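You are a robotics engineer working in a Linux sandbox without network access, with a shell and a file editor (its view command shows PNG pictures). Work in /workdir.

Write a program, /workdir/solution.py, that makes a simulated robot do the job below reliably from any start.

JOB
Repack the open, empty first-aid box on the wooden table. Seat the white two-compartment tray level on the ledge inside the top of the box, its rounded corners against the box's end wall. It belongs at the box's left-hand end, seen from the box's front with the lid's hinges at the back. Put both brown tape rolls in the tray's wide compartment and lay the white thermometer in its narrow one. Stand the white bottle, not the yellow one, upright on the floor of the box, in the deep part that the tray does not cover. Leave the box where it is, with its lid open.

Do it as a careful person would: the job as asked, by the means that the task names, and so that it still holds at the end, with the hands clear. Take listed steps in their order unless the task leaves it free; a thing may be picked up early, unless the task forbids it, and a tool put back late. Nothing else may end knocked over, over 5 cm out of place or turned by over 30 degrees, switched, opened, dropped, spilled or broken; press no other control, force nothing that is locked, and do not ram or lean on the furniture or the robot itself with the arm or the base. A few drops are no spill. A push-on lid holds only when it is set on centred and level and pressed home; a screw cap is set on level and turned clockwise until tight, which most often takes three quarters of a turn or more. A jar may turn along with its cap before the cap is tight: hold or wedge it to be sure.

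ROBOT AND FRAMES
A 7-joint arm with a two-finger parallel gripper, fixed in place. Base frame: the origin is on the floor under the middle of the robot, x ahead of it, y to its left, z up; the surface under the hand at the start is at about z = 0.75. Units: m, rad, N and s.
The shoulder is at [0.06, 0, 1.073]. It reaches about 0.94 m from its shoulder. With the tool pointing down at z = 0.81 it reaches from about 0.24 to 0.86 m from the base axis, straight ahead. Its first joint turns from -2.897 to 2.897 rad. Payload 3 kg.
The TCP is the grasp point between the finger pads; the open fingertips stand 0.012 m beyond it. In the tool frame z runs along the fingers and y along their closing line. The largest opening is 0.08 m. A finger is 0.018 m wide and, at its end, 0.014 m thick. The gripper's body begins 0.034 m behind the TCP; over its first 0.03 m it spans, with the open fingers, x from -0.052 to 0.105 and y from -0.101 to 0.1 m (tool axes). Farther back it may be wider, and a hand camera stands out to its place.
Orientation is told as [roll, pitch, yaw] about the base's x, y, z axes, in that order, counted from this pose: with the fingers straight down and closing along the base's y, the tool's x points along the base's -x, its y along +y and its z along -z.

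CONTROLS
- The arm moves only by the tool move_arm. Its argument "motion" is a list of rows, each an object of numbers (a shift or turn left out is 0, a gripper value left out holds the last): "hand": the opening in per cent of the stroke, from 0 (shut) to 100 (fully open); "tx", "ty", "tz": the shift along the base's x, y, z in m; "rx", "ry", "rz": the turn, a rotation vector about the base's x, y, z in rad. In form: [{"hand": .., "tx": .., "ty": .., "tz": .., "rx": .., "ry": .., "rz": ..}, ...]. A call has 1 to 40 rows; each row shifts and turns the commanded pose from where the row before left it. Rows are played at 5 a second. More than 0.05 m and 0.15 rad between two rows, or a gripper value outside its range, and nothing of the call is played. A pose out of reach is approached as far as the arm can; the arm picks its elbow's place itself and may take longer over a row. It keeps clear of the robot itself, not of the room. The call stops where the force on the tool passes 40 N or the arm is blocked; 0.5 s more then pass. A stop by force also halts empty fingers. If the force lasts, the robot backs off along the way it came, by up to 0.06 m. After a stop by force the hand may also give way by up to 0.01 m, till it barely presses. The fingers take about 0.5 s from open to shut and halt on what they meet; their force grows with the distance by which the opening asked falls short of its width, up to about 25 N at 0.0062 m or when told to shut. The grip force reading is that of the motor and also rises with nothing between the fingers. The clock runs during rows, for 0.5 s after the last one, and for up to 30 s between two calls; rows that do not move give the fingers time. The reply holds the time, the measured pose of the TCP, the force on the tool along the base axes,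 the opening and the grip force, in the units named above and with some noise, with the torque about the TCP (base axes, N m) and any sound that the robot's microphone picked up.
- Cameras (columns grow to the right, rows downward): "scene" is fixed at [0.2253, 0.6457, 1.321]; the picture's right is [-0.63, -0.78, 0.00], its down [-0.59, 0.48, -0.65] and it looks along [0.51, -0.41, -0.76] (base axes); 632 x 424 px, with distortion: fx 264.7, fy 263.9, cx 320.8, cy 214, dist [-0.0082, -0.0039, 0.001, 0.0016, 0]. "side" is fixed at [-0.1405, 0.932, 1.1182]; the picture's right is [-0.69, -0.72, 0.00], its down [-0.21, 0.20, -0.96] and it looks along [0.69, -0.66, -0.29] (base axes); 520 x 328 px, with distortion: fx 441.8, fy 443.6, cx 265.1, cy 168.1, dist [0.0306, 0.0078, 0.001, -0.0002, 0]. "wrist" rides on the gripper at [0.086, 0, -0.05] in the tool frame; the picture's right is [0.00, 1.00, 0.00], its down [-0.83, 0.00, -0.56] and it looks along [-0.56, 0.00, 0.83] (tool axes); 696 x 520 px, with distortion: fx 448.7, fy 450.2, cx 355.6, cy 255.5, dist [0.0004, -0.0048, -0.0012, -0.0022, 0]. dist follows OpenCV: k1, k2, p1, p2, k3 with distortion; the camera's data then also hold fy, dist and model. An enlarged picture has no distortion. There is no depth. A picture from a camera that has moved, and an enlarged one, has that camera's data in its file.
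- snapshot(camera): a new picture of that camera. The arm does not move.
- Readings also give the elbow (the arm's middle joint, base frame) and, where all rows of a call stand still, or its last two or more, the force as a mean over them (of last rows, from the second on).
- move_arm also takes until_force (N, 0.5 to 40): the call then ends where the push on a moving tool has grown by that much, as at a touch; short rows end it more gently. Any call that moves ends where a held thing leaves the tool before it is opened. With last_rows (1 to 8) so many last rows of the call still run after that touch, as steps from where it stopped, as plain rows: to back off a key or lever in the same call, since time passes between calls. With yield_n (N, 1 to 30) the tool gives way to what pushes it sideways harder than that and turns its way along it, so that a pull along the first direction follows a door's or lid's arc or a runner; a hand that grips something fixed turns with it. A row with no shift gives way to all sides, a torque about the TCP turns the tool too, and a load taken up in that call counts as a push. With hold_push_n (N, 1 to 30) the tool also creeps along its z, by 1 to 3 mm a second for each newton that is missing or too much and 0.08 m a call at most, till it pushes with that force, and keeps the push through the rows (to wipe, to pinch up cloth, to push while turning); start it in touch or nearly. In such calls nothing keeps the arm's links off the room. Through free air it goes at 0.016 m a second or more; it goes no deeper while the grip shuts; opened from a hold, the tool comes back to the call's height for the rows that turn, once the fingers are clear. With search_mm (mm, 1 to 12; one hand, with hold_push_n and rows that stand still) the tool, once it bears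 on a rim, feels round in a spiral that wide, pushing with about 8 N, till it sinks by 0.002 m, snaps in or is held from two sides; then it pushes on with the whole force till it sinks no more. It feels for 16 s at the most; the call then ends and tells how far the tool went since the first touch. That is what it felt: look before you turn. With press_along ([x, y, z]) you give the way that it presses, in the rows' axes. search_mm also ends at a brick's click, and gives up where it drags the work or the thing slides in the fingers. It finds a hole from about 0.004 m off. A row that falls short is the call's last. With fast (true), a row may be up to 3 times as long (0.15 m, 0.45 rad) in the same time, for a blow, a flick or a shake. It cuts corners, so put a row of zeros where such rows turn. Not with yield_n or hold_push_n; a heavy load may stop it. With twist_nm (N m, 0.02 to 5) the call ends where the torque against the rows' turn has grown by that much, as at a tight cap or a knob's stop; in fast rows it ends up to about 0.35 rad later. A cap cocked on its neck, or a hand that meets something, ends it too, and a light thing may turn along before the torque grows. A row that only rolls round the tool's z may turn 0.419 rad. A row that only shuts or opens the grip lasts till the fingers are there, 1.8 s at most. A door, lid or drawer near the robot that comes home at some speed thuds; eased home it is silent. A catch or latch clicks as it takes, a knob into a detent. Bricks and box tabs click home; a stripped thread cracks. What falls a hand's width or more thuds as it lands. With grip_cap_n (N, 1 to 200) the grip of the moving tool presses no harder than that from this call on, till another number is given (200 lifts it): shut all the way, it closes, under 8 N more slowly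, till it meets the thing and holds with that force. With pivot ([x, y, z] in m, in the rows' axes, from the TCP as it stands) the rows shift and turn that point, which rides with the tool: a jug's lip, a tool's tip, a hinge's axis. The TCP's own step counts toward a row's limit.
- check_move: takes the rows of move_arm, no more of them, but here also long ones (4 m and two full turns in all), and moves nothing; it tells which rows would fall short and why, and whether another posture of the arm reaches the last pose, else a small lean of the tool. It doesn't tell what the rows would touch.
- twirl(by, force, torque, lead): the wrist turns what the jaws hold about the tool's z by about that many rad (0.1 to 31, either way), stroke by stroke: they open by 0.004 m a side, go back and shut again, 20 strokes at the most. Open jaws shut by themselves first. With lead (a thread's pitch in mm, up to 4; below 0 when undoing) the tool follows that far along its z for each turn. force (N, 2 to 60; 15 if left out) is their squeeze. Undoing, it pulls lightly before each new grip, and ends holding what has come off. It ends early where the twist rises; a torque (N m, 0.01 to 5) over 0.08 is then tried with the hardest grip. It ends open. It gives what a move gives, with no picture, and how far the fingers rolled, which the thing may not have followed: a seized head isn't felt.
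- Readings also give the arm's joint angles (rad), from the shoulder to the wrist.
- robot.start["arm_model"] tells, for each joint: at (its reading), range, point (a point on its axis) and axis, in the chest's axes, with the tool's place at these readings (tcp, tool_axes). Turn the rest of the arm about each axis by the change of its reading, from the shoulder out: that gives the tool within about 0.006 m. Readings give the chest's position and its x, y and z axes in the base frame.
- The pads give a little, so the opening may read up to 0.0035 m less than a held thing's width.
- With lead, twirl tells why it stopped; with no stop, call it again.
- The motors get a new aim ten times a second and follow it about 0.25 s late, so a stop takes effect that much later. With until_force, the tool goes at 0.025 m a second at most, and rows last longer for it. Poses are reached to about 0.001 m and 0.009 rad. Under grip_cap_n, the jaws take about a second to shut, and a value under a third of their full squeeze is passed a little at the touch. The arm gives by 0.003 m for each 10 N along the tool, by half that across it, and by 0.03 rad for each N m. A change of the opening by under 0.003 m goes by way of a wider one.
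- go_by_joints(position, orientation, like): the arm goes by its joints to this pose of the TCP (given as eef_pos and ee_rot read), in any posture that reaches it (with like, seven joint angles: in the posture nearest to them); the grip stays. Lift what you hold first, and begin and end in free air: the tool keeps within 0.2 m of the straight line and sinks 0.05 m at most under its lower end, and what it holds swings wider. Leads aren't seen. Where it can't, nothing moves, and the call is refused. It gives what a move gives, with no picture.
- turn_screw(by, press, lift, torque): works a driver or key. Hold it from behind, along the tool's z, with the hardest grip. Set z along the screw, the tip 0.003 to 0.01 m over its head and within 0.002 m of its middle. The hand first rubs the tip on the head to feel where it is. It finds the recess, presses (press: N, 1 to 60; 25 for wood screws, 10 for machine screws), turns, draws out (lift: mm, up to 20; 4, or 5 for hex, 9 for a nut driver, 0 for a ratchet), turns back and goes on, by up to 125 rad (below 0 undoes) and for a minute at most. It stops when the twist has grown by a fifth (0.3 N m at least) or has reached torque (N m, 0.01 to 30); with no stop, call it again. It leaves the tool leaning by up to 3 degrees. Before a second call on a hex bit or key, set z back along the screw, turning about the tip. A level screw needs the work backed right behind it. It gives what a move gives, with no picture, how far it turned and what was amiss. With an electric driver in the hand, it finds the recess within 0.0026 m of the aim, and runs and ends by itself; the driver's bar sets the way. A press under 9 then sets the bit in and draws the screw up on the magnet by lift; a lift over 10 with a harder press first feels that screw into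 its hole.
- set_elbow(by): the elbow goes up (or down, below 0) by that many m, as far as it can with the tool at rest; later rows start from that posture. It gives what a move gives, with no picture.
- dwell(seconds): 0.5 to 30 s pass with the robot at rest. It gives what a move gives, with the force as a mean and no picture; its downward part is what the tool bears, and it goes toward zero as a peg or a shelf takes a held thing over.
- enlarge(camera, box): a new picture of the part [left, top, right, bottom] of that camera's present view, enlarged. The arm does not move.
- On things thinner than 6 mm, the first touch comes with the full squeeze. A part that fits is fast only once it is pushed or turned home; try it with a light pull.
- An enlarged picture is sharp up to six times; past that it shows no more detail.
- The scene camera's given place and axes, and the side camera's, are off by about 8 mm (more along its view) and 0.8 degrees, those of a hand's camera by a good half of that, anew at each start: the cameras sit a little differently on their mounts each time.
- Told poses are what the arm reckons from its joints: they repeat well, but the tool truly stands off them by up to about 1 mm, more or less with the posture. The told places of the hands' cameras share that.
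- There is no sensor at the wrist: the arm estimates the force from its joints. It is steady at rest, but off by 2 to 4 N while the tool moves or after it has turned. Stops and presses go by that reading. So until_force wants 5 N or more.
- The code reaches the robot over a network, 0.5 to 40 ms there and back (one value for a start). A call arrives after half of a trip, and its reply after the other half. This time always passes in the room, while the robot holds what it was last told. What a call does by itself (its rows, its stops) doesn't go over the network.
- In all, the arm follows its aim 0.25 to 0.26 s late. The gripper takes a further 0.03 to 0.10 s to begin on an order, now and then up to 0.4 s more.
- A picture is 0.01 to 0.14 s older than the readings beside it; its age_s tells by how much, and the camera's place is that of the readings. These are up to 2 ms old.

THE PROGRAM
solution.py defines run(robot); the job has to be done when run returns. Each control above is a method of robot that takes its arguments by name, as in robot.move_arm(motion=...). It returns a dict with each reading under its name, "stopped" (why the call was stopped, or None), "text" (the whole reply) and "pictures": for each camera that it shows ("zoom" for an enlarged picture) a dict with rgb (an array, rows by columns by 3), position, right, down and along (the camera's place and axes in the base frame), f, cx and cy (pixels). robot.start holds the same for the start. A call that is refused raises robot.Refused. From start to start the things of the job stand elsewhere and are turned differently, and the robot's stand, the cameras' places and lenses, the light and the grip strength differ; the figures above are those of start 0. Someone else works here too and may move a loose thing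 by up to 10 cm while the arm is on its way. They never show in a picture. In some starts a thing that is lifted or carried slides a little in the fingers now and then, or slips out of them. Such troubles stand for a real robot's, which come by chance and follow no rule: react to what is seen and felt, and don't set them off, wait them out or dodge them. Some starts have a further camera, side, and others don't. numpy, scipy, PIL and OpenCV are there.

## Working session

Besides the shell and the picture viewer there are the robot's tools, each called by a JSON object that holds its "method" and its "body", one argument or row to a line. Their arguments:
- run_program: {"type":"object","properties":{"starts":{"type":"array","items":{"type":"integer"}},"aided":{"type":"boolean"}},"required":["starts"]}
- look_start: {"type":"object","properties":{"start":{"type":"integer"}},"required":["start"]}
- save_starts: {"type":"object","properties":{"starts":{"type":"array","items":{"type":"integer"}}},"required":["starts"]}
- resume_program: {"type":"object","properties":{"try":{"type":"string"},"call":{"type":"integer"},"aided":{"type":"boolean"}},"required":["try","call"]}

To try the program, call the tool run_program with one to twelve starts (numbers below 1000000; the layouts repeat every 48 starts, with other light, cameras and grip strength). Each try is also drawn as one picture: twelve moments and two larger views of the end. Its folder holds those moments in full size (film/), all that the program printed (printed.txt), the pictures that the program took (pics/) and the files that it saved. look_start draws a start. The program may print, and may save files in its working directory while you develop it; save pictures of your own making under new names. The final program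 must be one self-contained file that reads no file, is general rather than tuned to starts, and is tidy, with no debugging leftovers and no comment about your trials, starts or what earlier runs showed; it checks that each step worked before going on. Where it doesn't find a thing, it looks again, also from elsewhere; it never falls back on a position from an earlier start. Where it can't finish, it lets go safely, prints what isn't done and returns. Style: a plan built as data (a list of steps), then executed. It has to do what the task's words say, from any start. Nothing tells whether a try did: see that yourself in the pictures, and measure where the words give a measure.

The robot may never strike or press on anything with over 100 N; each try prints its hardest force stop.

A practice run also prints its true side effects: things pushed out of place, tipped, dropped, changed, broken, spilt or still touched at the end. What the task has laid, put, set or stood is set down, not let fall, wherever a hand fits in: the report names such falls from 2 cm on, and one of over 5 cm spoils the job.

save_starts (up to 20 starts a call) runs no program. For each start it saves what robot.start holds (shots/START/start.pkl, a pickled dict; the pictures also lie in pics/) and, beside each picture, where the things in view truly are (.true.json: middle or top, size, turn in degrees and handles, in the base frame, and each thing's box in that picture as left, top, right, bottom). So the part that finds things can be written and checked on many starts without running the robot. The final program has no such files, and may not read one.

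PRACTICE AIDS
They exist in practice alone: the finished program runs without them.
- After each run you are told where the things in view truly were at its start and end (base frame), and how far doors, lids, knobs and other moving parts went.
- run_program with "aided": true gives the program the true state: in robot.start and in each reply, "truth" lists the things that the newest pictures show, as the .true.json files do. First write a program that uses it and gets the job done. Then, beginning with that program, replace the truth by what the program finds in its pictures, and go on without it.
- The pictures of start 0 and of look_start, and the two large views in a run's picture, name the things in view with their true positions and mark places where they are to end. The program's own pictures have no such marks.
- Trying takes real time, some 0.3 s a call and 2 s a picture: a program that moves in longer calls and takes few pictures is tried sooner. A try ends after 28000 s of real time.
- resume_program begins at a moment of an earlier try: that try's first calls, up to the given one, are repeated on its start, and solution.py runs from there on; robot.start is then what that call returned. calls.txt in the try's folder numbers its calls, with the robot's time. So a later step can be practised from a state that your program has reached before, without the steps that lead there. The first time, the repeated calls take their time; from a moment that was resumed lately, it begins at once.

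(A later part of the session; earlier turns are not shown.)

```bash
cd /workdir && cat src/40_planner.py
```

```text
# ---------------------------------------------------------------------------------------------
# Room: what is in the hand's way, as distances to things that reach down to the table
# ---------------------------------------------------------------------------------------------

CLUTTER_HEIGHT, EDGE_ROOM, MAP_HALF, MAP_CELL = 0.03, 0.16, 1.1, 0.004
NORMALS = np.array([(np.cos(a) * np.cos(e), np.sin(a) * np.cos(e), np.sin(e))
                    for e, count in ((0, 24), (rad(25), 12), (rad(90), 1))
                    for a in np.linspace(0, 2 * np.pi, count, endpoint=False)], np.float32)


def outside_rounded(points, half_x, half_y, radius):
    """Signed level distance to a rounded rectangle."""
    dx, dy = abs(points[:, 0]) - half_x + radius, abs(points[:, 1]) - half_y + radius
    return np.hypot(np.maximum(dx, 0), np.maximum(dy, 0)) + np.minimum(np.maximum(dx, dy), 0) - radius


def box_distance(points):
    z = points[:, 2]
    lug = outside_rounded(points - [0, -0.088, 0], 0.031, 0.006, 0.001)
    outer = np.minimum(outside_rounded(points, *BOX_OUTER), lug)
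    wall = np.max([outer, -outside_rounded(points, *BOX_OPENING), z - BOX_RIM], 0)
    ledge = np.max([outer, -outside_rounded(points, *BOX_WELL), z - BOX_LEDGE], 0)
    lid = (HINGE_Y - points[:, 1]) * np.cos(LID_SLOPE) + np.clip(z - BOX_RIM, 0, 0.17) * np.sin(LID_SLOPE)
    return np.min([wall, ledge, np.maximum(outer, z - BOX_FLOOR), lid], 0)


def tray_distance(points):
    outer = outside_rounded(points, *TRAY_HALF, np.where(points[:, 0] < 0, *TRAY_CORNERS))
    wall = np.minimum(-outer - TRAY_WALL, abs(points[:, 0] - DIVIDER_X) - TRAY_WALL / 2)
    return np.maximum(outer, np.minimum(np.maximum(wall, points[:, 2] - TRAY_RIM), points[:, 2] - TRAY_FLOOR))


def thing_distance(thing, points):
    if thing.kind == "box":
        return box_distance(carry(inverse(thing.pose), points))
    if thing.kind == "tray" and tilt(thing.pose) < rad(30):
        return tray_distance(carry(inverse(thing.pose), points))
    result = np.full(len(points), 0.1)
    near = np.linalg.norm(points[:, :2] - thing.middle[:2], axis=1) < 0.17
    heights = points[near].astype(np.float32) @ NORMALS.T
    for part in thing.parts:
        result[near] = np.minimum(result[near], (heights - (part @ NORMALS.T).max(0)).max(1))
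    return result


class Room:
    def __init__(self, things, table=None):
        self.things, self.table = things, table

    def distance(self, points):
        result = np.full(len(points), 0.1)
        for thing in self.things:
            result = np.minimum(result, thing_distance(thing, points))
        return result

    def spare(self, poses, points, needs=0.0):
        """The least room to spare of the points, in each of the poses."""
        result = [(self.distance(carry(chunk, points).reshape(-1, 3)).reshape(len(chunk), -1) - needs).min(1)
                  for chunk in np.array_split(poses, len(poses) // 100 + 1) if len(chunk)]
        return np.concatenate(result) if result else np.zeros(0)

    def crowding(self, poses, points):
        """How near, from 0 to 1, the points come to the clutter on the table, in each of the poses."""
        points = carry(poses, points)
        spare = np.maximum(self.table.to_clutter(points), points[..., 2] - TABLE_Z - CLUTTER_HEIGHT)
        return ramp(spare.min(1), 0.012, 0.0)


class Table:
    """A map of where the table top has shown bare, and where only something unknown has shown."""

    def __init__(self):
        ticks = np.arange(-MAP_HALF, MAP_HALF, MAP_CELL)
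        self.cells = block(ticks, ticks, (TABLE_Z,)).reshape(len(ticks), len(ticks), 3)
        self.seen, self.bare = (np.zeros(self.cells.shape[:2], bool) for _ in range(2))

    def add(self, view, things):
        pixels = np.array([view.project(row) for row in self.cells])
        hidden = view.covered([part for thing in things for part in thing.parts], 5)
        self.seen |= view.at(view.free & ~hidden, pixels)
        self.bare |= view.at(view.free & (view.shows("wood") > 0.5), pixels)

    def _distance(self, clear, points):
        cells = np.clip((points[..., :2] + MAP_HALF) / MAP_CELL + 0.5, 0, len(clear) - 1).astype(int)
        return MAP_CELL * cv2.distanceTransform(clear.astype(np.uint8), cv2.DIST_L2, 5)[cells[..., 0], cells[..., 1]]

    def to_clutter(self, points):
        return self._distance(self.bare | ~self.seen, points)

    def bare_round(self, points):
        return self._distance(self.bare, points)

    def brink(self, points):
        """By how much points lie nearer to the table's edge than is safe."""
        solid = cv2.erode(self.bare.astype(np.uint8), np.ones((7, 7), np.uint8))
        if solid.any():
            cv2.fillConvexPoly(solid, cv2.convexHull(cv2.findNonZero(solid)), 1)
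        return np.maximum(EDGE_ROOM - self._distance(solid, points), 0)


# ---------------------------------------------------------------------------------------------
# Paths
# ---------------------------------------------------------------------------------------------

TURNING_RADIUS, LADEN_TURNING_RADIUS = 0.6, 0.5


def swing(arm, start, end, turning_radius):
    """Poses from start to end that go round the shoulder and roll the wrist the way it can go."""
    def polar(frame):
        point = frame[:3, 3]
        lean = Rotation.align_vectors([frame[:3, 2]], [[0, 0, -1]])[0]
        yaw = heading(lean.inv().as_matrix() @ frame[:3, :3] @ TOOL_DOWN)
        own_lean = Rotation.from_euler("z", -yaw).apply(lean.as_rotvec())
        return np.r_[arm.bearing(point), arm.radius(point), point[2],
                     wrapped(yaw - arm.bearing(point), -np.mean(arm.roll_range)), own_lean]

    def framed(state):
        result = pose(*arm.point_at(*state[:3]), state[0] + state[3]) @ twist(np.r_[0, 0, 0, state[4:]])
        result[:3, :3] = result[:3, :3] @ TOOL_DOWN
        return result

    first, last = polar(start), polar(end)
    last[0] = wrapped(last[0], first[0])
    states = [first, last]
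    if abs(last[0] - first[0]) > 0.2 or abs(last[3] - first[3]) > 0.5:
        states[1:1] = [np.r_[s[0], min(s[1], turning_radius), s[2:]] for s in (first, last)]
    path = []
    for a, b in zip(states, states[1:]):
        d = b - a
        length = np.linalg.norm([d[0] * max(a[1], b[1]), d[1], d[2]])
        count = int(np.ceil(max(length / 0.035, np.hypot(d[0] + d[3], np.linalg.norm(d[4:])) / 0.12)))
        path += [a + d * k / count for k in range(count)]
    return np.array([start] + [framed(state) for state in path[1:]] + [end])


def lifted(room, path, body, margin):
    """The path, raised where the points of body would not pass over everything."""
    lift = np.zeros(len(path))
    tight = np.ones(len(path), bool)
    while tight.any():
        tight[tight] = room.spare(shifted(path[tight], z=lift[tight]), body) < margin
        tight &= path[:, 2, 3] + lift < TABLE_Z + 0.3
        lift[tight] += 0.01
    along = np.r_[0, np.cumsum(np.linalg.norm(np.diff(path[:, :2, 3], axis=0), axis=1))]
    needed = np.where(lift > 0, path[:, 2, 3] + lift, 0)
    ramps = np.max(needed - 0.7 * np.maximum(abs(along - along[:, None]) - 0.04, 0), 1)
    return shifted(path, z=np.maximum(ramps - path[:, 2, 3], 0))


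def eased(arm, path):
    """The path, with the poses that are awkward to reach moved toward the shoulder or away from it."""
    offsets = np.array(sorted(np.arange(-0.25, 0.2501, 0.01), key=abs))
    path = path.copy()
    for k in range(1, len(path) - 1):
        bearing, radius = arm.bearing(path[k, :3, 3]), arm.radius(path[k, :3, 3])
        usable = offsets[radius + offsets <= max(radius, TURNING_RADIUS + 0.05) + 1e-6]
        options = shifted(np.repeat(path[k:k + 1], len(usable), 0), usable * np.cos(bearing), usable * np.sin(bearing))
        path[k] = options[np.argmax(np.minimum(arm.slack(options), -0.03))]
    return path


def route(arm, room, end, body, margin=0.02, turning_radius=TURNING_RADIUS):
    """A path to a pose that is in reach all the way and keeps the points of body clear."""
    path = lifted(room, swing(arm, arm.aim, end, turning_radius), body, margin)
    path = lifted(room, eased(arm, path), body, margin)
    if room.spare(path[1:-1], body).min(initial=1) < 0:
        raise Setback("no clear way")
    rises, sinks = apart(path[0], arm.aim) > 0.001, apart(path[-1], end) > 0.001
    return [path[0]] * 2 * int(rises) + list(path[1:]) + [path[-1], end] * int(sinks)


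def way_out(room, tool, body):
    """The least level shift that takes the points of body out from under the box's rim."""
    shifts = lathe(*[(radius, 0.0) for radius in np.arange(0, 0.041, 0.005)])[::2]
    spare = room.spare(shifted(np.repeat(tool[None], len(shifts), 0), *shifts.T), body)
    return shifts[np.argmax(np.minimum(spare, 0.008) - 0.3 * np.linalg.norm(shifts, axis=1))]


def way_inward(arm, room, thing, tool, body, rise):
    """The level shift to make while rising that takes a thing off the table's brink, as far as the way is free."""
    shifts = lathe(*[(radius, 0.0) for radius in np.arange(0, 0.121, 0.03)])
    steps = np.linspace(0.25, 1, 7)[:, None, None] * (shifts + [0, 0, rise])
    poses = shifted(np.repeat(tool[None], steps[..., 0].size, 0), *steps.reshape(-1, 3).T)
    points = carry(poses, body)
    on_clutter = ((room.table.to_clutter(points) == 0) & (room.table.brink(points) < EDGE_ROOM - 0.01)
                  & (points[..., 2] < TABLE_Z + CLUTTER_HEIGHT + 0.012))
    free = (arm.slack(poses) > 0) & (room.spare(poses, body) > 0.01) & ~on_clutter.any(1)
    usable = free.reshape(len(steps), -1).all(0) | ~shifts.any(1)
    costs = room.table.brink(thing.middle + shifts) + 0.2 * np.linalg.norm(shifts, axis=1)
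    return shifts[usable][costs[usable].argmin()]


# ---------------------------------------------------------------------------------------------
# Grips
# ---------------------------------------------------------------------------------------------

@dataclass
class Choices:
    poses: np.ndarray
    costs: np.ndarray


@dataclass
class Grips(Choices):
    """Poses of the tool in a thing's frame, with the thing's width there and the openings to use."""
    width: float
    opening: float
    release: float


def unzipped(options):
    return np.array([o[0] for o in options]).reshape(-1, 4, 4), np.array([o[1] for o in options], float)


def spins(frame, cost=0.0):
    """The poses of a round thing that look the same."""
    return [(frame @ pose(yaw=rad(yaw)), cost) for yaw in range(0, 360, 15)]


def tip_depth(lean):
    """How far below the TCP the fingertips reach when they lean by so many degrees."""
    return 0.012 * np.cos(rad(lean)) + 0.009 * np.sin(rad(abs(lean)))


def tray_grips(any_wall, off_centre):
    """In line with its middle, so that it hangs level; only two walls will do inside the box."""
    walls = [(DIVIDER_X, 0.0, 90, 0.0), (TRAY_HALF[0] - 0.001, 0.0, 90, 1.0)]
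    if off_centre:
        walls += [(x, side * y, yaw, cost + 200 * y) for x, _, yaw, cost in walls
                  for y in (0.015, 0.03, 0.045, 0.06) for side in (-1, 1)]
    if any_wall:
        walls += [(0.001 - TRAY_HALF[0], 0.0, 90, 1.0)] + [(0.003, s * (TRAY_HALF[1] - 0.001), 0, 1.5) for s in (-1, 1)]
    options = [(hand_pose((x, y, 0.024), rad(yaw + flip), rad(lean)), cost + abs(lean) / 16)
               for (x, y, yaw, cost), flip, lean in product(walls, (0, 180), range(-32, 33, 4))]
    return Grips(*unzipped(options), TRAY_WALL, 0.022, 0.010)


def across(z, slant, upright):
    """Grips on a round thing's axis that slant from it; on one that lies, the hand may face either way."""
    facings = ((0, 1),) if upright else ((0, 1), (180, -1))
    return [hand_pose((0, 0, z), rad(yaw), rad(side * slant)) for yaw, side in facings]


def roll_grips(upright):
    """Across the roll, whether it stands or lies on its side."""
    height, plumb = (0.023, 0) if upright else (ROLL_HEIGHT / 2, 90)
    options = [(grip, abs(lean) / 16) for lean in range(-40, 41, 8) for grip in across(height, plumb + lean, upright)]
    return Grips(*unzipped(options), 2 * ROLL_RADIUS, 0.054, 0.040)


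def cap_grips(upright):
    """On the bottle's cap, with the fingertips just clear of its shoulder; a fallen bottle takes a slanting grip."""
    options = [(grip, abs(slant) / 16) for slant in (range(-30, 31, 6) if upright else range(36, 91, 6))
               for grip in across(0.093 + tip_depth(slant), slant, upright)]
    return Grips(*unzipped(options), 2 * CAP_RADIUS, 0.05, 0.046)


def belly_grips():
    """Across a fallen bottle, to move it as it lies."""
    options = [(grip, abs(lean) / 16 + 60 * abs(z - 0.045))
               for z, lean in product((0.015, 0.03, 0.045, 0.06), range(-16, 17, 8))
               for grip in across(z, 90 + lean, False)]
    return Grips(*unzipped(options), 2 * BOTTLE_RADIUS, 0.062, 0.052)


def thermometer_grips(upright, anywhere):
    """At its back end, so that its tip can be put down in the tray; the middle does only for parking it.

    Where it lies on its edge, the pads keep off its button."""
    places = ((-0.052, -0.046, -0.04) if upright else (-0.036,)) + (-0.025, -0.01) * anywhere
    options = []
    for x, flip, lean in product(places, (0, 180), (-24, -15, -8, 0, 8, 15, 24)):
        grip = hand_pose((x, 0, (0.0012 if upright else 0.005) + tip_depth(lean)), rad(flip), rad(lean))
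        cost = 150 * abs(x + (0.02 if anywhere else 0.04)) + abs(lean) / 8
        options.append((inverse(RESTS["thermometer"][not upright]) @ grip, cost))
    width = 2 * THERMOMETER_HALF if upright else THERMOMETER_HEIGHT
    return Grips(*unzipped(options), width, 0.036, width + 0.0074)


def grips_on(thing, parking=False):
    if thing.kind == "tray":
        return tray_grips(any_wall=parking, off_centre=thing.parked or thing.askew)
    if thing.kind == "thermometer":
        return thermometer_grips(thing.upright, anywhere=parking)
    if thing.kind == "bottle":
        return belly_grips() if parking and not thing.upright else cap_grips(thing.upright)
    return roll_grips(thing.upright)


# ---------------------------------------------------------------------------------------------
# Goals
# ---------------------------------------------------------------------------------------------

def resting(thing):
    """How a thing is set down: the tray level, the others as they lie now."""
    return RESTS[thing.kind][thing.kind != "tray" and not thing.upright]


def seat_goals(things, _):
    return Choices(*unzipped([(things["box"].pose @ pose(SEAT_X, 0, BOX_LEDGE), 0.0)]))


def roll_goals(things, roll):
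    """Places along the middle of the wide compartment; the first roll leaves room in front for the second."""
    tray = things["tray"]
    others = [thing for thing in things.values() if thing.kind == "roll" and thing is not roll and thing.views
              and np.linalg.norm(thing.middle[:2] - tray.middle[:2]) < 0.09]
    options = []
    for y in np.arange(-0.048, 0.0481, 0.006):
        goal = tray.pose @ pose(WIDE_X, y, TRAY_FLOOR)
        gap = min((np.linalg.norm(goal[:2, 3] - other.middle[:2]) for other in others), default=1) - 2 * ROLL_RADIUS
        if gap > 0.002 + 0.004 * sum(not thing.upright for thing in others + [roll]):
            options += spins(goal, 2 * np.exp(-gap / 0.005) + 10 * abs(y) if others else 120 * abs(y - 0.018))
    poses, costs = unzipped(options)
    return Choices(poses @ resting(roll), costs)


def thermometer_goals(things, thermometer):
    """The fingers do not fit into the narrow compartment, so the tip is put down and the held end stays above."""
    options = []
    for yaw, slope, gap in product((-90, 90), (12, 15, 18, 21), (0.0, 0.003, 0.007)):
        goal = pose(NARROW_X, 0.005 * np.sign(yaw), 0, rad(yaw), rad(slope)) @ resting(thermometer)
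        rise = TRAY_FLOOR + gap - carry(goal, np.vstack(SHAPES["thermometer"]))[:, 2].min()
        options.append((things["tray"].pose @ shifted(goal, z=rise), 200 * rise + 100 * gap))
    return Choices(*unzipped(options))


def bottle_goals(things, _):
    options = []
    for x, y in product((0.046, 0.058, 0.068), (-0.028, -0.014, 0.0)):
        options += spins(things["box"].pose @ pose(x, y, BOX_FLOOR), 30 * np.hypot(x - 0.058, y))
    return Choices(*unzipped(options))


def parking_goals(arm, room, thing, wanted_gap):
    """Bare places on the table, near the thing and away from all others and from the edge."""
    radius = np.linalg.norm(Thing(thing.kind, resting(thing)).points[:, :2], axis=1).max()
    spots = room.table.cells[::4, ::4].reshape(-1, 3)
    spots = spots[(abs(arm.radius(spots) - 0.54) < 0.2) & (room.table.bare_round(spots) > radius + 0.01)]
    others = np.vstack([other.points[::3, :2] for other in room.things])
    gaps = np.linalg.norm(spots[:, None, :2] - others, axis=2).min(1) - radius
    costs = (8 * np.linalg.norm(spots[:, :2] - thing.middle[:2], axis=1) + 60 * np.maximum(wanted_gap - gaps, 0)
             + 15 * room.table.brink(spots))
    chosen = []
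    for k in np.argsort(costs):
        if len(chosen) < 8 and gaps[k] > 0.02 and all(np.linalg.norm(spots[k] - spots[j]) > 0.04 for j in chosen):
            chosen.append(k)
    poses, costs = unzipped([option for k in chosen for option in spins(pose(*spots[k]), costs[k])[::2]])
    return Choices(poses @ resting(thing), costs)


# ---------------------------------------------------------------------------------------------
# Choosing
# ---------------------------------------------------------------------------------------------

# How high above the grip the hand comes in at a thing's start, and at its goal.
RISES = {"tray": (0.13, 0.07), "roll": (0.1, 0.07), "thermometer": (0.1, 0.115), "bottle": (0.08, 0.125)}


@dataclass
class Move:
    """A thing's poses before and after, the grip that takes it from one to the other, and the view at that grip."""
    start: np.ndarray
    goal: np.ndarray
    grip: np.ndarray
    grips: Grips
    view: object = None


def pose_costs(arm, room, poses, opening, rise):
    """What speaks against coming down to each pose of the tool; infinite without reach or room."""
    points, needs = hand_points(opening)
    slack = np.minimum(arm.slack(poses), arm.slack(backed(poses, rise)))
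    lowest = (poses[:, 2, :3] @ points.T + poses[:, 2, 3:] - needs).min(1) + 0.001
    spare = np.where((slack > 0) & (lowest > TABLE_Z), 0.1, -1.0)
    for height in np.linspace(0, rise, 4):
        usable = spare > 0
        spare[usable] = np.minimum(spare[usable], room.spare(backed(poses[usable], height), points, needs))
    costs = np.where(spare > 0, 2 * np.exp(-abs(slack) / 0.15) + 3 * np.exp(-abs(spare) / 0.004), np.inf)
    costs[spare > 0] += 6 * room.crowding(poses[spare > 0], points)
    return costs


def best_ends(arm, room, ends, grips, opening, rise, turn_cost=0.0):
    """For each grip, the best of a thing's poses at one end of its way, and what that costs."""
    poses = (ends.poses[None] @ grips[:, None]).reshape(-1, 4, 4)
    turns = np.linalg.norm(poses[:, :3, :3] - arm.aim[:3, :3], axis=(1, 2))
    costs = (pose_costs(arm, room, poses, opening, rise) + turn_cost * turns).reshape(len(grips), -1) + ends.costs
    return ends.poses[costs.argmin(1)], costs.min(1)


def leading_on(arm, room, thing, stops, goals):
    """Those stops from which a thing can be taken on to a goal, with the cost of that added."""
    (rise, rise_at_goal), grips = RISES[thing.kind], grips_on(Thing(thing.kind, resting(thing)))
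    if not len(stops.poses) or not len(goals.poses):
        return stops
    onward = grips.costs + best_ends(arm, room, goals, grips.poses, grips.release, rise_at_goal)[1]
    usable = np.isfinite(onward)
    if not usable.any():
        return stops
    poses = (stops.poses[:, None] @ grips.poses[usable]).reshape(-1, 4, 4)
    costs = (pose_costs(arm, room, poses, grips.opening, rise).reshape(len(stops.poses), -1) + onward[usable]).min(1)
    return Choices(stops.poses[np.isfinite(costs)], (stops.costs + costs)[np.isfinite(costs)])


def best_move(arm, room, thing, grips, goals, turn_cost=0.2):
    """The easiest way to take a thing to one of its goals with one grip, or None."""
    rise, rise_at_goal = RISES[thing.kind]
    same = spins(thing.pose) if thing.kind in ROUND and thing.upright else [(thing.pose, 0.0)]
    starts, costs = best_ends(arm, room, Choices(*unzipped(same)), grips.poses, grips.opening, rise, turn_cost)
    usable = np.flatnonzero(np.isfinite(costs))
    if not len(usable) or not len(goals.poses):
        return None
    ends, more = best_ends(arm, room, goals, grips.poses[usable], grips.release, rise_at_goal)
    costs = (costs + grips.costs)[usable] + more
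    best = costs.argmin()
    if not np.isfinite(costs[best]):
        return None
    return Move(starts[usable[best]], ends[best], grips.poses[usable[best]], grips)


# ---------------------------------------------------------------------------------------------
# Nudging the thermometer out of a place where the hand has no room to grip it
# ---------------------------------------------------------------------------------------------

# Points on its rim, with the inward direction there; its centre of friction and radius of gyration.
NUDGES = [(x, side * y, -side * 90) for x, y in ((-0.052, 0.0098), (-0.02, 0.0098), (0.01, 0.008), (0.042, 0.003))
          for side in (-1, 1)] + [(-THERMOMETER_TIP, 0.0, 0), (THERMOMETER_TIP, 0.0, 180)]
FRICTION_X, GYRATION, NUDGE_GAP = -0.018, 0.03, 0.004


def pokers(point, inward):
    """Poses of the shut hand, at any yaw and lean, with the fingertips just outside a point of the rim."""
    poses, costs = unzipped([(hand_pose((0, 0, 0.002 + tip_depth(lean)), rad(yaw), rad(lean)), abs(lean) / 16)
                             for yaw, lean in product(range(0, 360, 15), range(-27, 28, 9))])
    tips = carry(poses, block((-0.009, 0.009), (-0.014, 0.014), (0.0, 0.012)))
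    return Choices(shifted(poses, *(point - np.outer((tips @ inward).max(1) + NUDGE_GAP, inward)).T), costs)


def nudged(start, point, way):
    """The pose in which the thermometer ends when a point of it is pushed a way; it turns as it slides."""
    for step in [way / 8] * 8:
        contact, centre = carry(start, np.array([point, (FRICTION_X, 0, 0)]))
        turn = np.cross(contact - centre, step)[2] / (GYRATION ** 2 + np.sum((contact - centre) ** 2))
        start = pose(*contact + step, turn) @ pose(*-contact) @ start
    return start


def best_nudge(arm, room, thing, turn_cost):
    """The push that brings the thermometer nearest to being gripped, as a move of the hand's place on it; or None."""
    rest, rise, grips = resting(thing), RISES[thing.kind][0], grips_on(thing, parking=True)
    level = thing.pose @ inverse(rest)
    clearance = room.distance(carry(level, np.array([(FRICTION_X, 0, 0.0)])))[0]
    options = []
    for x, y, angle in NUDGES:
        point = np.array([x, y, 0.0])
        hands = pokers(point, pose(yaw=rad(angle))[:3, 0])
        costs = hands.costs + pose_costs(arm, room, level @ hands.poses, 0.0, rise)
        costs += turn_cost * np.linalg.norm((level @ hands.poses - arm.aim)[:, :3, :3], axis=(1, 2))
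        hands, costs = level @ hands.poses[np.isfinite(costs)], costs[np.isfinite(costs)]
        for slant, length in product((-30, 0, 30), (0.035, 0.06)) if len(hands) else ():
            way = length * (level @ pose(yaw=rad(angle + slant)))[:3, 0]
            end = nudged(level, point, way) @ rest
            centre = carry(end @ inverse(rest), np.array([(FRICTION_X, 0, 0.0)]))
            gripping = (pose_costs(arm, room, end @ grips.poses, grips.opening, rise) + grips.costs).min()
            gain = room.distance(centre)[0] - clearance
            totals = (costs + pose_costs(arm, room, shifted(hands, *way), 0.0, rise) + min(gripping, 20) - 200 * gain
                      + 30 * room.table.brink(centre)[0] + 6 * room.crowding(end[None], outline(thing.kind))[0])
            if np.isfinite(totals.min()) and (gain > 0.002 or np.isfinite(gripping)):
                hand = inverse(thing.pose) @ hands[totals.argmin()]
                options.append((totals.min(), Move(thing.pose, shifted(thing.pose, *way), hand, grips)))
    return min(options, key=lambda option: option[0], default=(0, None))[1]
```

```bash
cd /workdir && dev/build.sh dev/trace.py dev/chaos.py; cat dev/build.sh; wc -l solution.py; python3 -c "import ast;ast.parse(open('solution.py').read())"; cat dev/res.py; cat dev/trace.py
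```

```text
2025 solution.py
#!/bin/bash
# build.sh [extra files]: solution.py from src/*.py
cd /workdir; cat src/[0-9]*.py "$@" > solution.py; python3 -c "import ast;ast.parse(open('solution.py').read())" && wc -l solution.py
2025 solution.py
import sys,glob,re
for f in sorted(glob.glob(f'/workdir/runs/{sys.argv[1]}_start*/notes.txt'),key=lambda f:int(re.search(r'start(\d+)',f)[1])):
    L=open(f).read().split('\n'); print('==',f.split('/')[-2],L[-2]); n=0
    for i,l in enumerate(L):
        show=l.startswith(('Setback','Not done','Traceback')) or 'make_room' in l or 'False' in l or 'Error' in l
        m=re.search(r'sight .*match ([\d.]+) n \d+ err \[(.*?)\]',l)
        if m and (float(m[1])<.6 or max(abs(float(x)) for x in m[2].split())>4): show=True
        m=re.search(r'calibrate tray: True err \[(.*?)\]',l)
        if m and max(abs(float(x)) for x in m[1].split())>2: show=True
        m=re.search(r'left ([\d.-]+)',l)
        if m and float(m[1])>8: show=True
        if 'stopped=' in l and 'as much as was asked' not in l and 'stopped=None' not in l and 'held thing' not in l: show=True
        n+=show
        if show and n<13: print(f'  {i:3d}',re.sub(r' +',' ',l.replace('; the commanded pose is now the measured one','').replace('the arm was held up ',''))[:150])


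import sys, time, traceback, functools, pickle
sys.path.append('/workdir/dev')
from spy import Spy, true_poses
_run = run
np.set_printoptions(suppress=True, precision=1, linewidth=200)
SPY = None; DEPTH = [0]


def _err(thing):
    tr = [(T, r) for k, T, r in true_poses(SPY.truth) if k == thing.kind]
    if not tr: return 'no truth'
    T, r = min(tr, key=lambda e: apart(e[0], thing.pose))
    if thing.kind == 'box': d = (inverse(T) @ thing.pose)[:3, 3]
    else: d = T[:3, :3].T @ (thing.middle - r['centre'])
    return f"err {d * 1000}" + ('' if thing.kind in ROUND else f" yaw {np.degrees(wrapped(heading(thing.pose) - heading(T))):.1f}") + f" tilt {np.degrees(tilt(thing.pose)):.0f}/{r.get('tilt')}"


def _say(t): print(f"{SPY.calls:4d} {SPY.read['t']:5.0f}s p{len(SPY.log):<3d}" + ' ' * DEPTH[0] + t)


def _wrap(owner, name, after=None, tag=False):
    f = getattr(owner, name) if isinstance(owner, type) else globals()[name]

    def g(*a, **k):
        label = name + ' ' + ' '.join(x if isinstance(x, str) else x.kind for x in a if isinstance(x, (str, Thing)))
        if tag: SPY.tag = label; _say(label)
        DEPTH[0] += 1
        try: r = f(*a, **k)
        finally: DEPTH[0] -= 1
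        if after: _say(label + ': ' + after(r, *a))
        return r
    setattr(owner, name, g) if isinstance(owner, type) else globals().__setitem__(name, g)


for n in ('approach', 'take', 'set_down', 'let_go', 'put_back', 'make_room', 'nudge'): _wrap(None, n, tag=True)
for n in ('survey', 'search', 'look_into_box'): _wrap(Scene, n, tag=True)
_wrap(Scene, 'sight', lambda r, s, name, view, *a: f"{r} " + (f"match {s.match(s.things[name], view):.2f} n {len(s.things[name].views)} {_err(s.things[name])}" if r else ''))
_wrap(Scene, 'sight_askew', lambda r, s, name, views, *a: f"{r} " + (f"askew {s.things[name].askew} match {[round(float(s.match(s.things[name], v)), 2) for v in views]} {_err(s.things[name])}" if r else ''))
_wrap(None, 'way_out', lambda r, *a: str(r * 1000))
_wrap(None, 'way_inward', lambda r, *a: str(r * 1000))
_wrap(Scene, 'calibrate', lambda r, s, tray, *a: f"{r} {_err(tray)} lens {s.lens.error[:3, 3] * 1000} {[round(float(Edges(v, tray).match()), 2) for v in tray.views]}", tag=True)
_wrap(Scene, 'candidates', lambda r, s, name: str([(round(float(a), 2), (t.middle[:2] * 100).round().astype(int).tolist()) for a, t in r]))
_wrap(Arm, 'feel_down', lambda r, a, *x: f"left {r * 1000:.1f} w {a.width * 1000:.1f}")
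_wrap(None, 'best_move', lambda m, *a: 'None' if m is None else f"grip {m.grip[:3, 3] * 1000} z {m.grip[:3, 2]} goal {m.goal[:3, 3] * 100}")
_wrap(None, 'best_nudge', lambda m, a, r, t, *x: f'at {(inverse(r.things[[k.kind for k in r.things].index("box")].pose) @ t.pose)[:2, 3] * 100} ' + ('None' if m is None else f'hand {m.grip[:3, 3] * 1000} z {m.grip[:3, 2]} way {(inverse(m.start) @ m.goal)[:2, 3] * 1000}'))
_lib = Scene.look_into_box


def _look_into_box(s):
    _lib(s); t = seen_in(s, 'tray', 'box')
    if t is not None and s.in_box(s.things['tray']): _say(f"  seat off {(t.pose[:3, 3] - [SEAT_X, 0, BOX_LEDGE]) * 1000} yaw {np.degrees(heading(t.pose)):.1f}")


Scene.look_into_box = _look_into_box
_unm = check_unmoved


def check_unmoved(scene, thing, least):
    snap = scene.snap
    def spy():
        view = snap(); seen = scene.refit(thing, view, .005)
        _say(f"  unmoved? match {scene.match(seen, view):.2f}/{least:.2f} shift {apart(seen.pose, thing.pose) * 1000:.1f} n {len(Edges(view, thing).points)} {_err(thing)}")
        return view
    scene.snap = spy
    try: return _unm(scene, thing, least)
    finally: del scene.snap


def run(robot):
    global SPY
    SPY = robot = Spy(robot)
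    out = sys.stdout; sys.stdout = open('notes.txt', 'w', buffering=1)
    try: _run(robot)
    except Exception: traceback.print_exc(file=sys.stdout)
    print('cpu', round(time.process_time()), 'rss', __import__('resource').getrusage(0).ru_maxrss // 1024)
    robot.save(); sys.stdout.close(); sys.stdout = out
    print(open('notes.txt').read().split('\n')[-3][:200])
```

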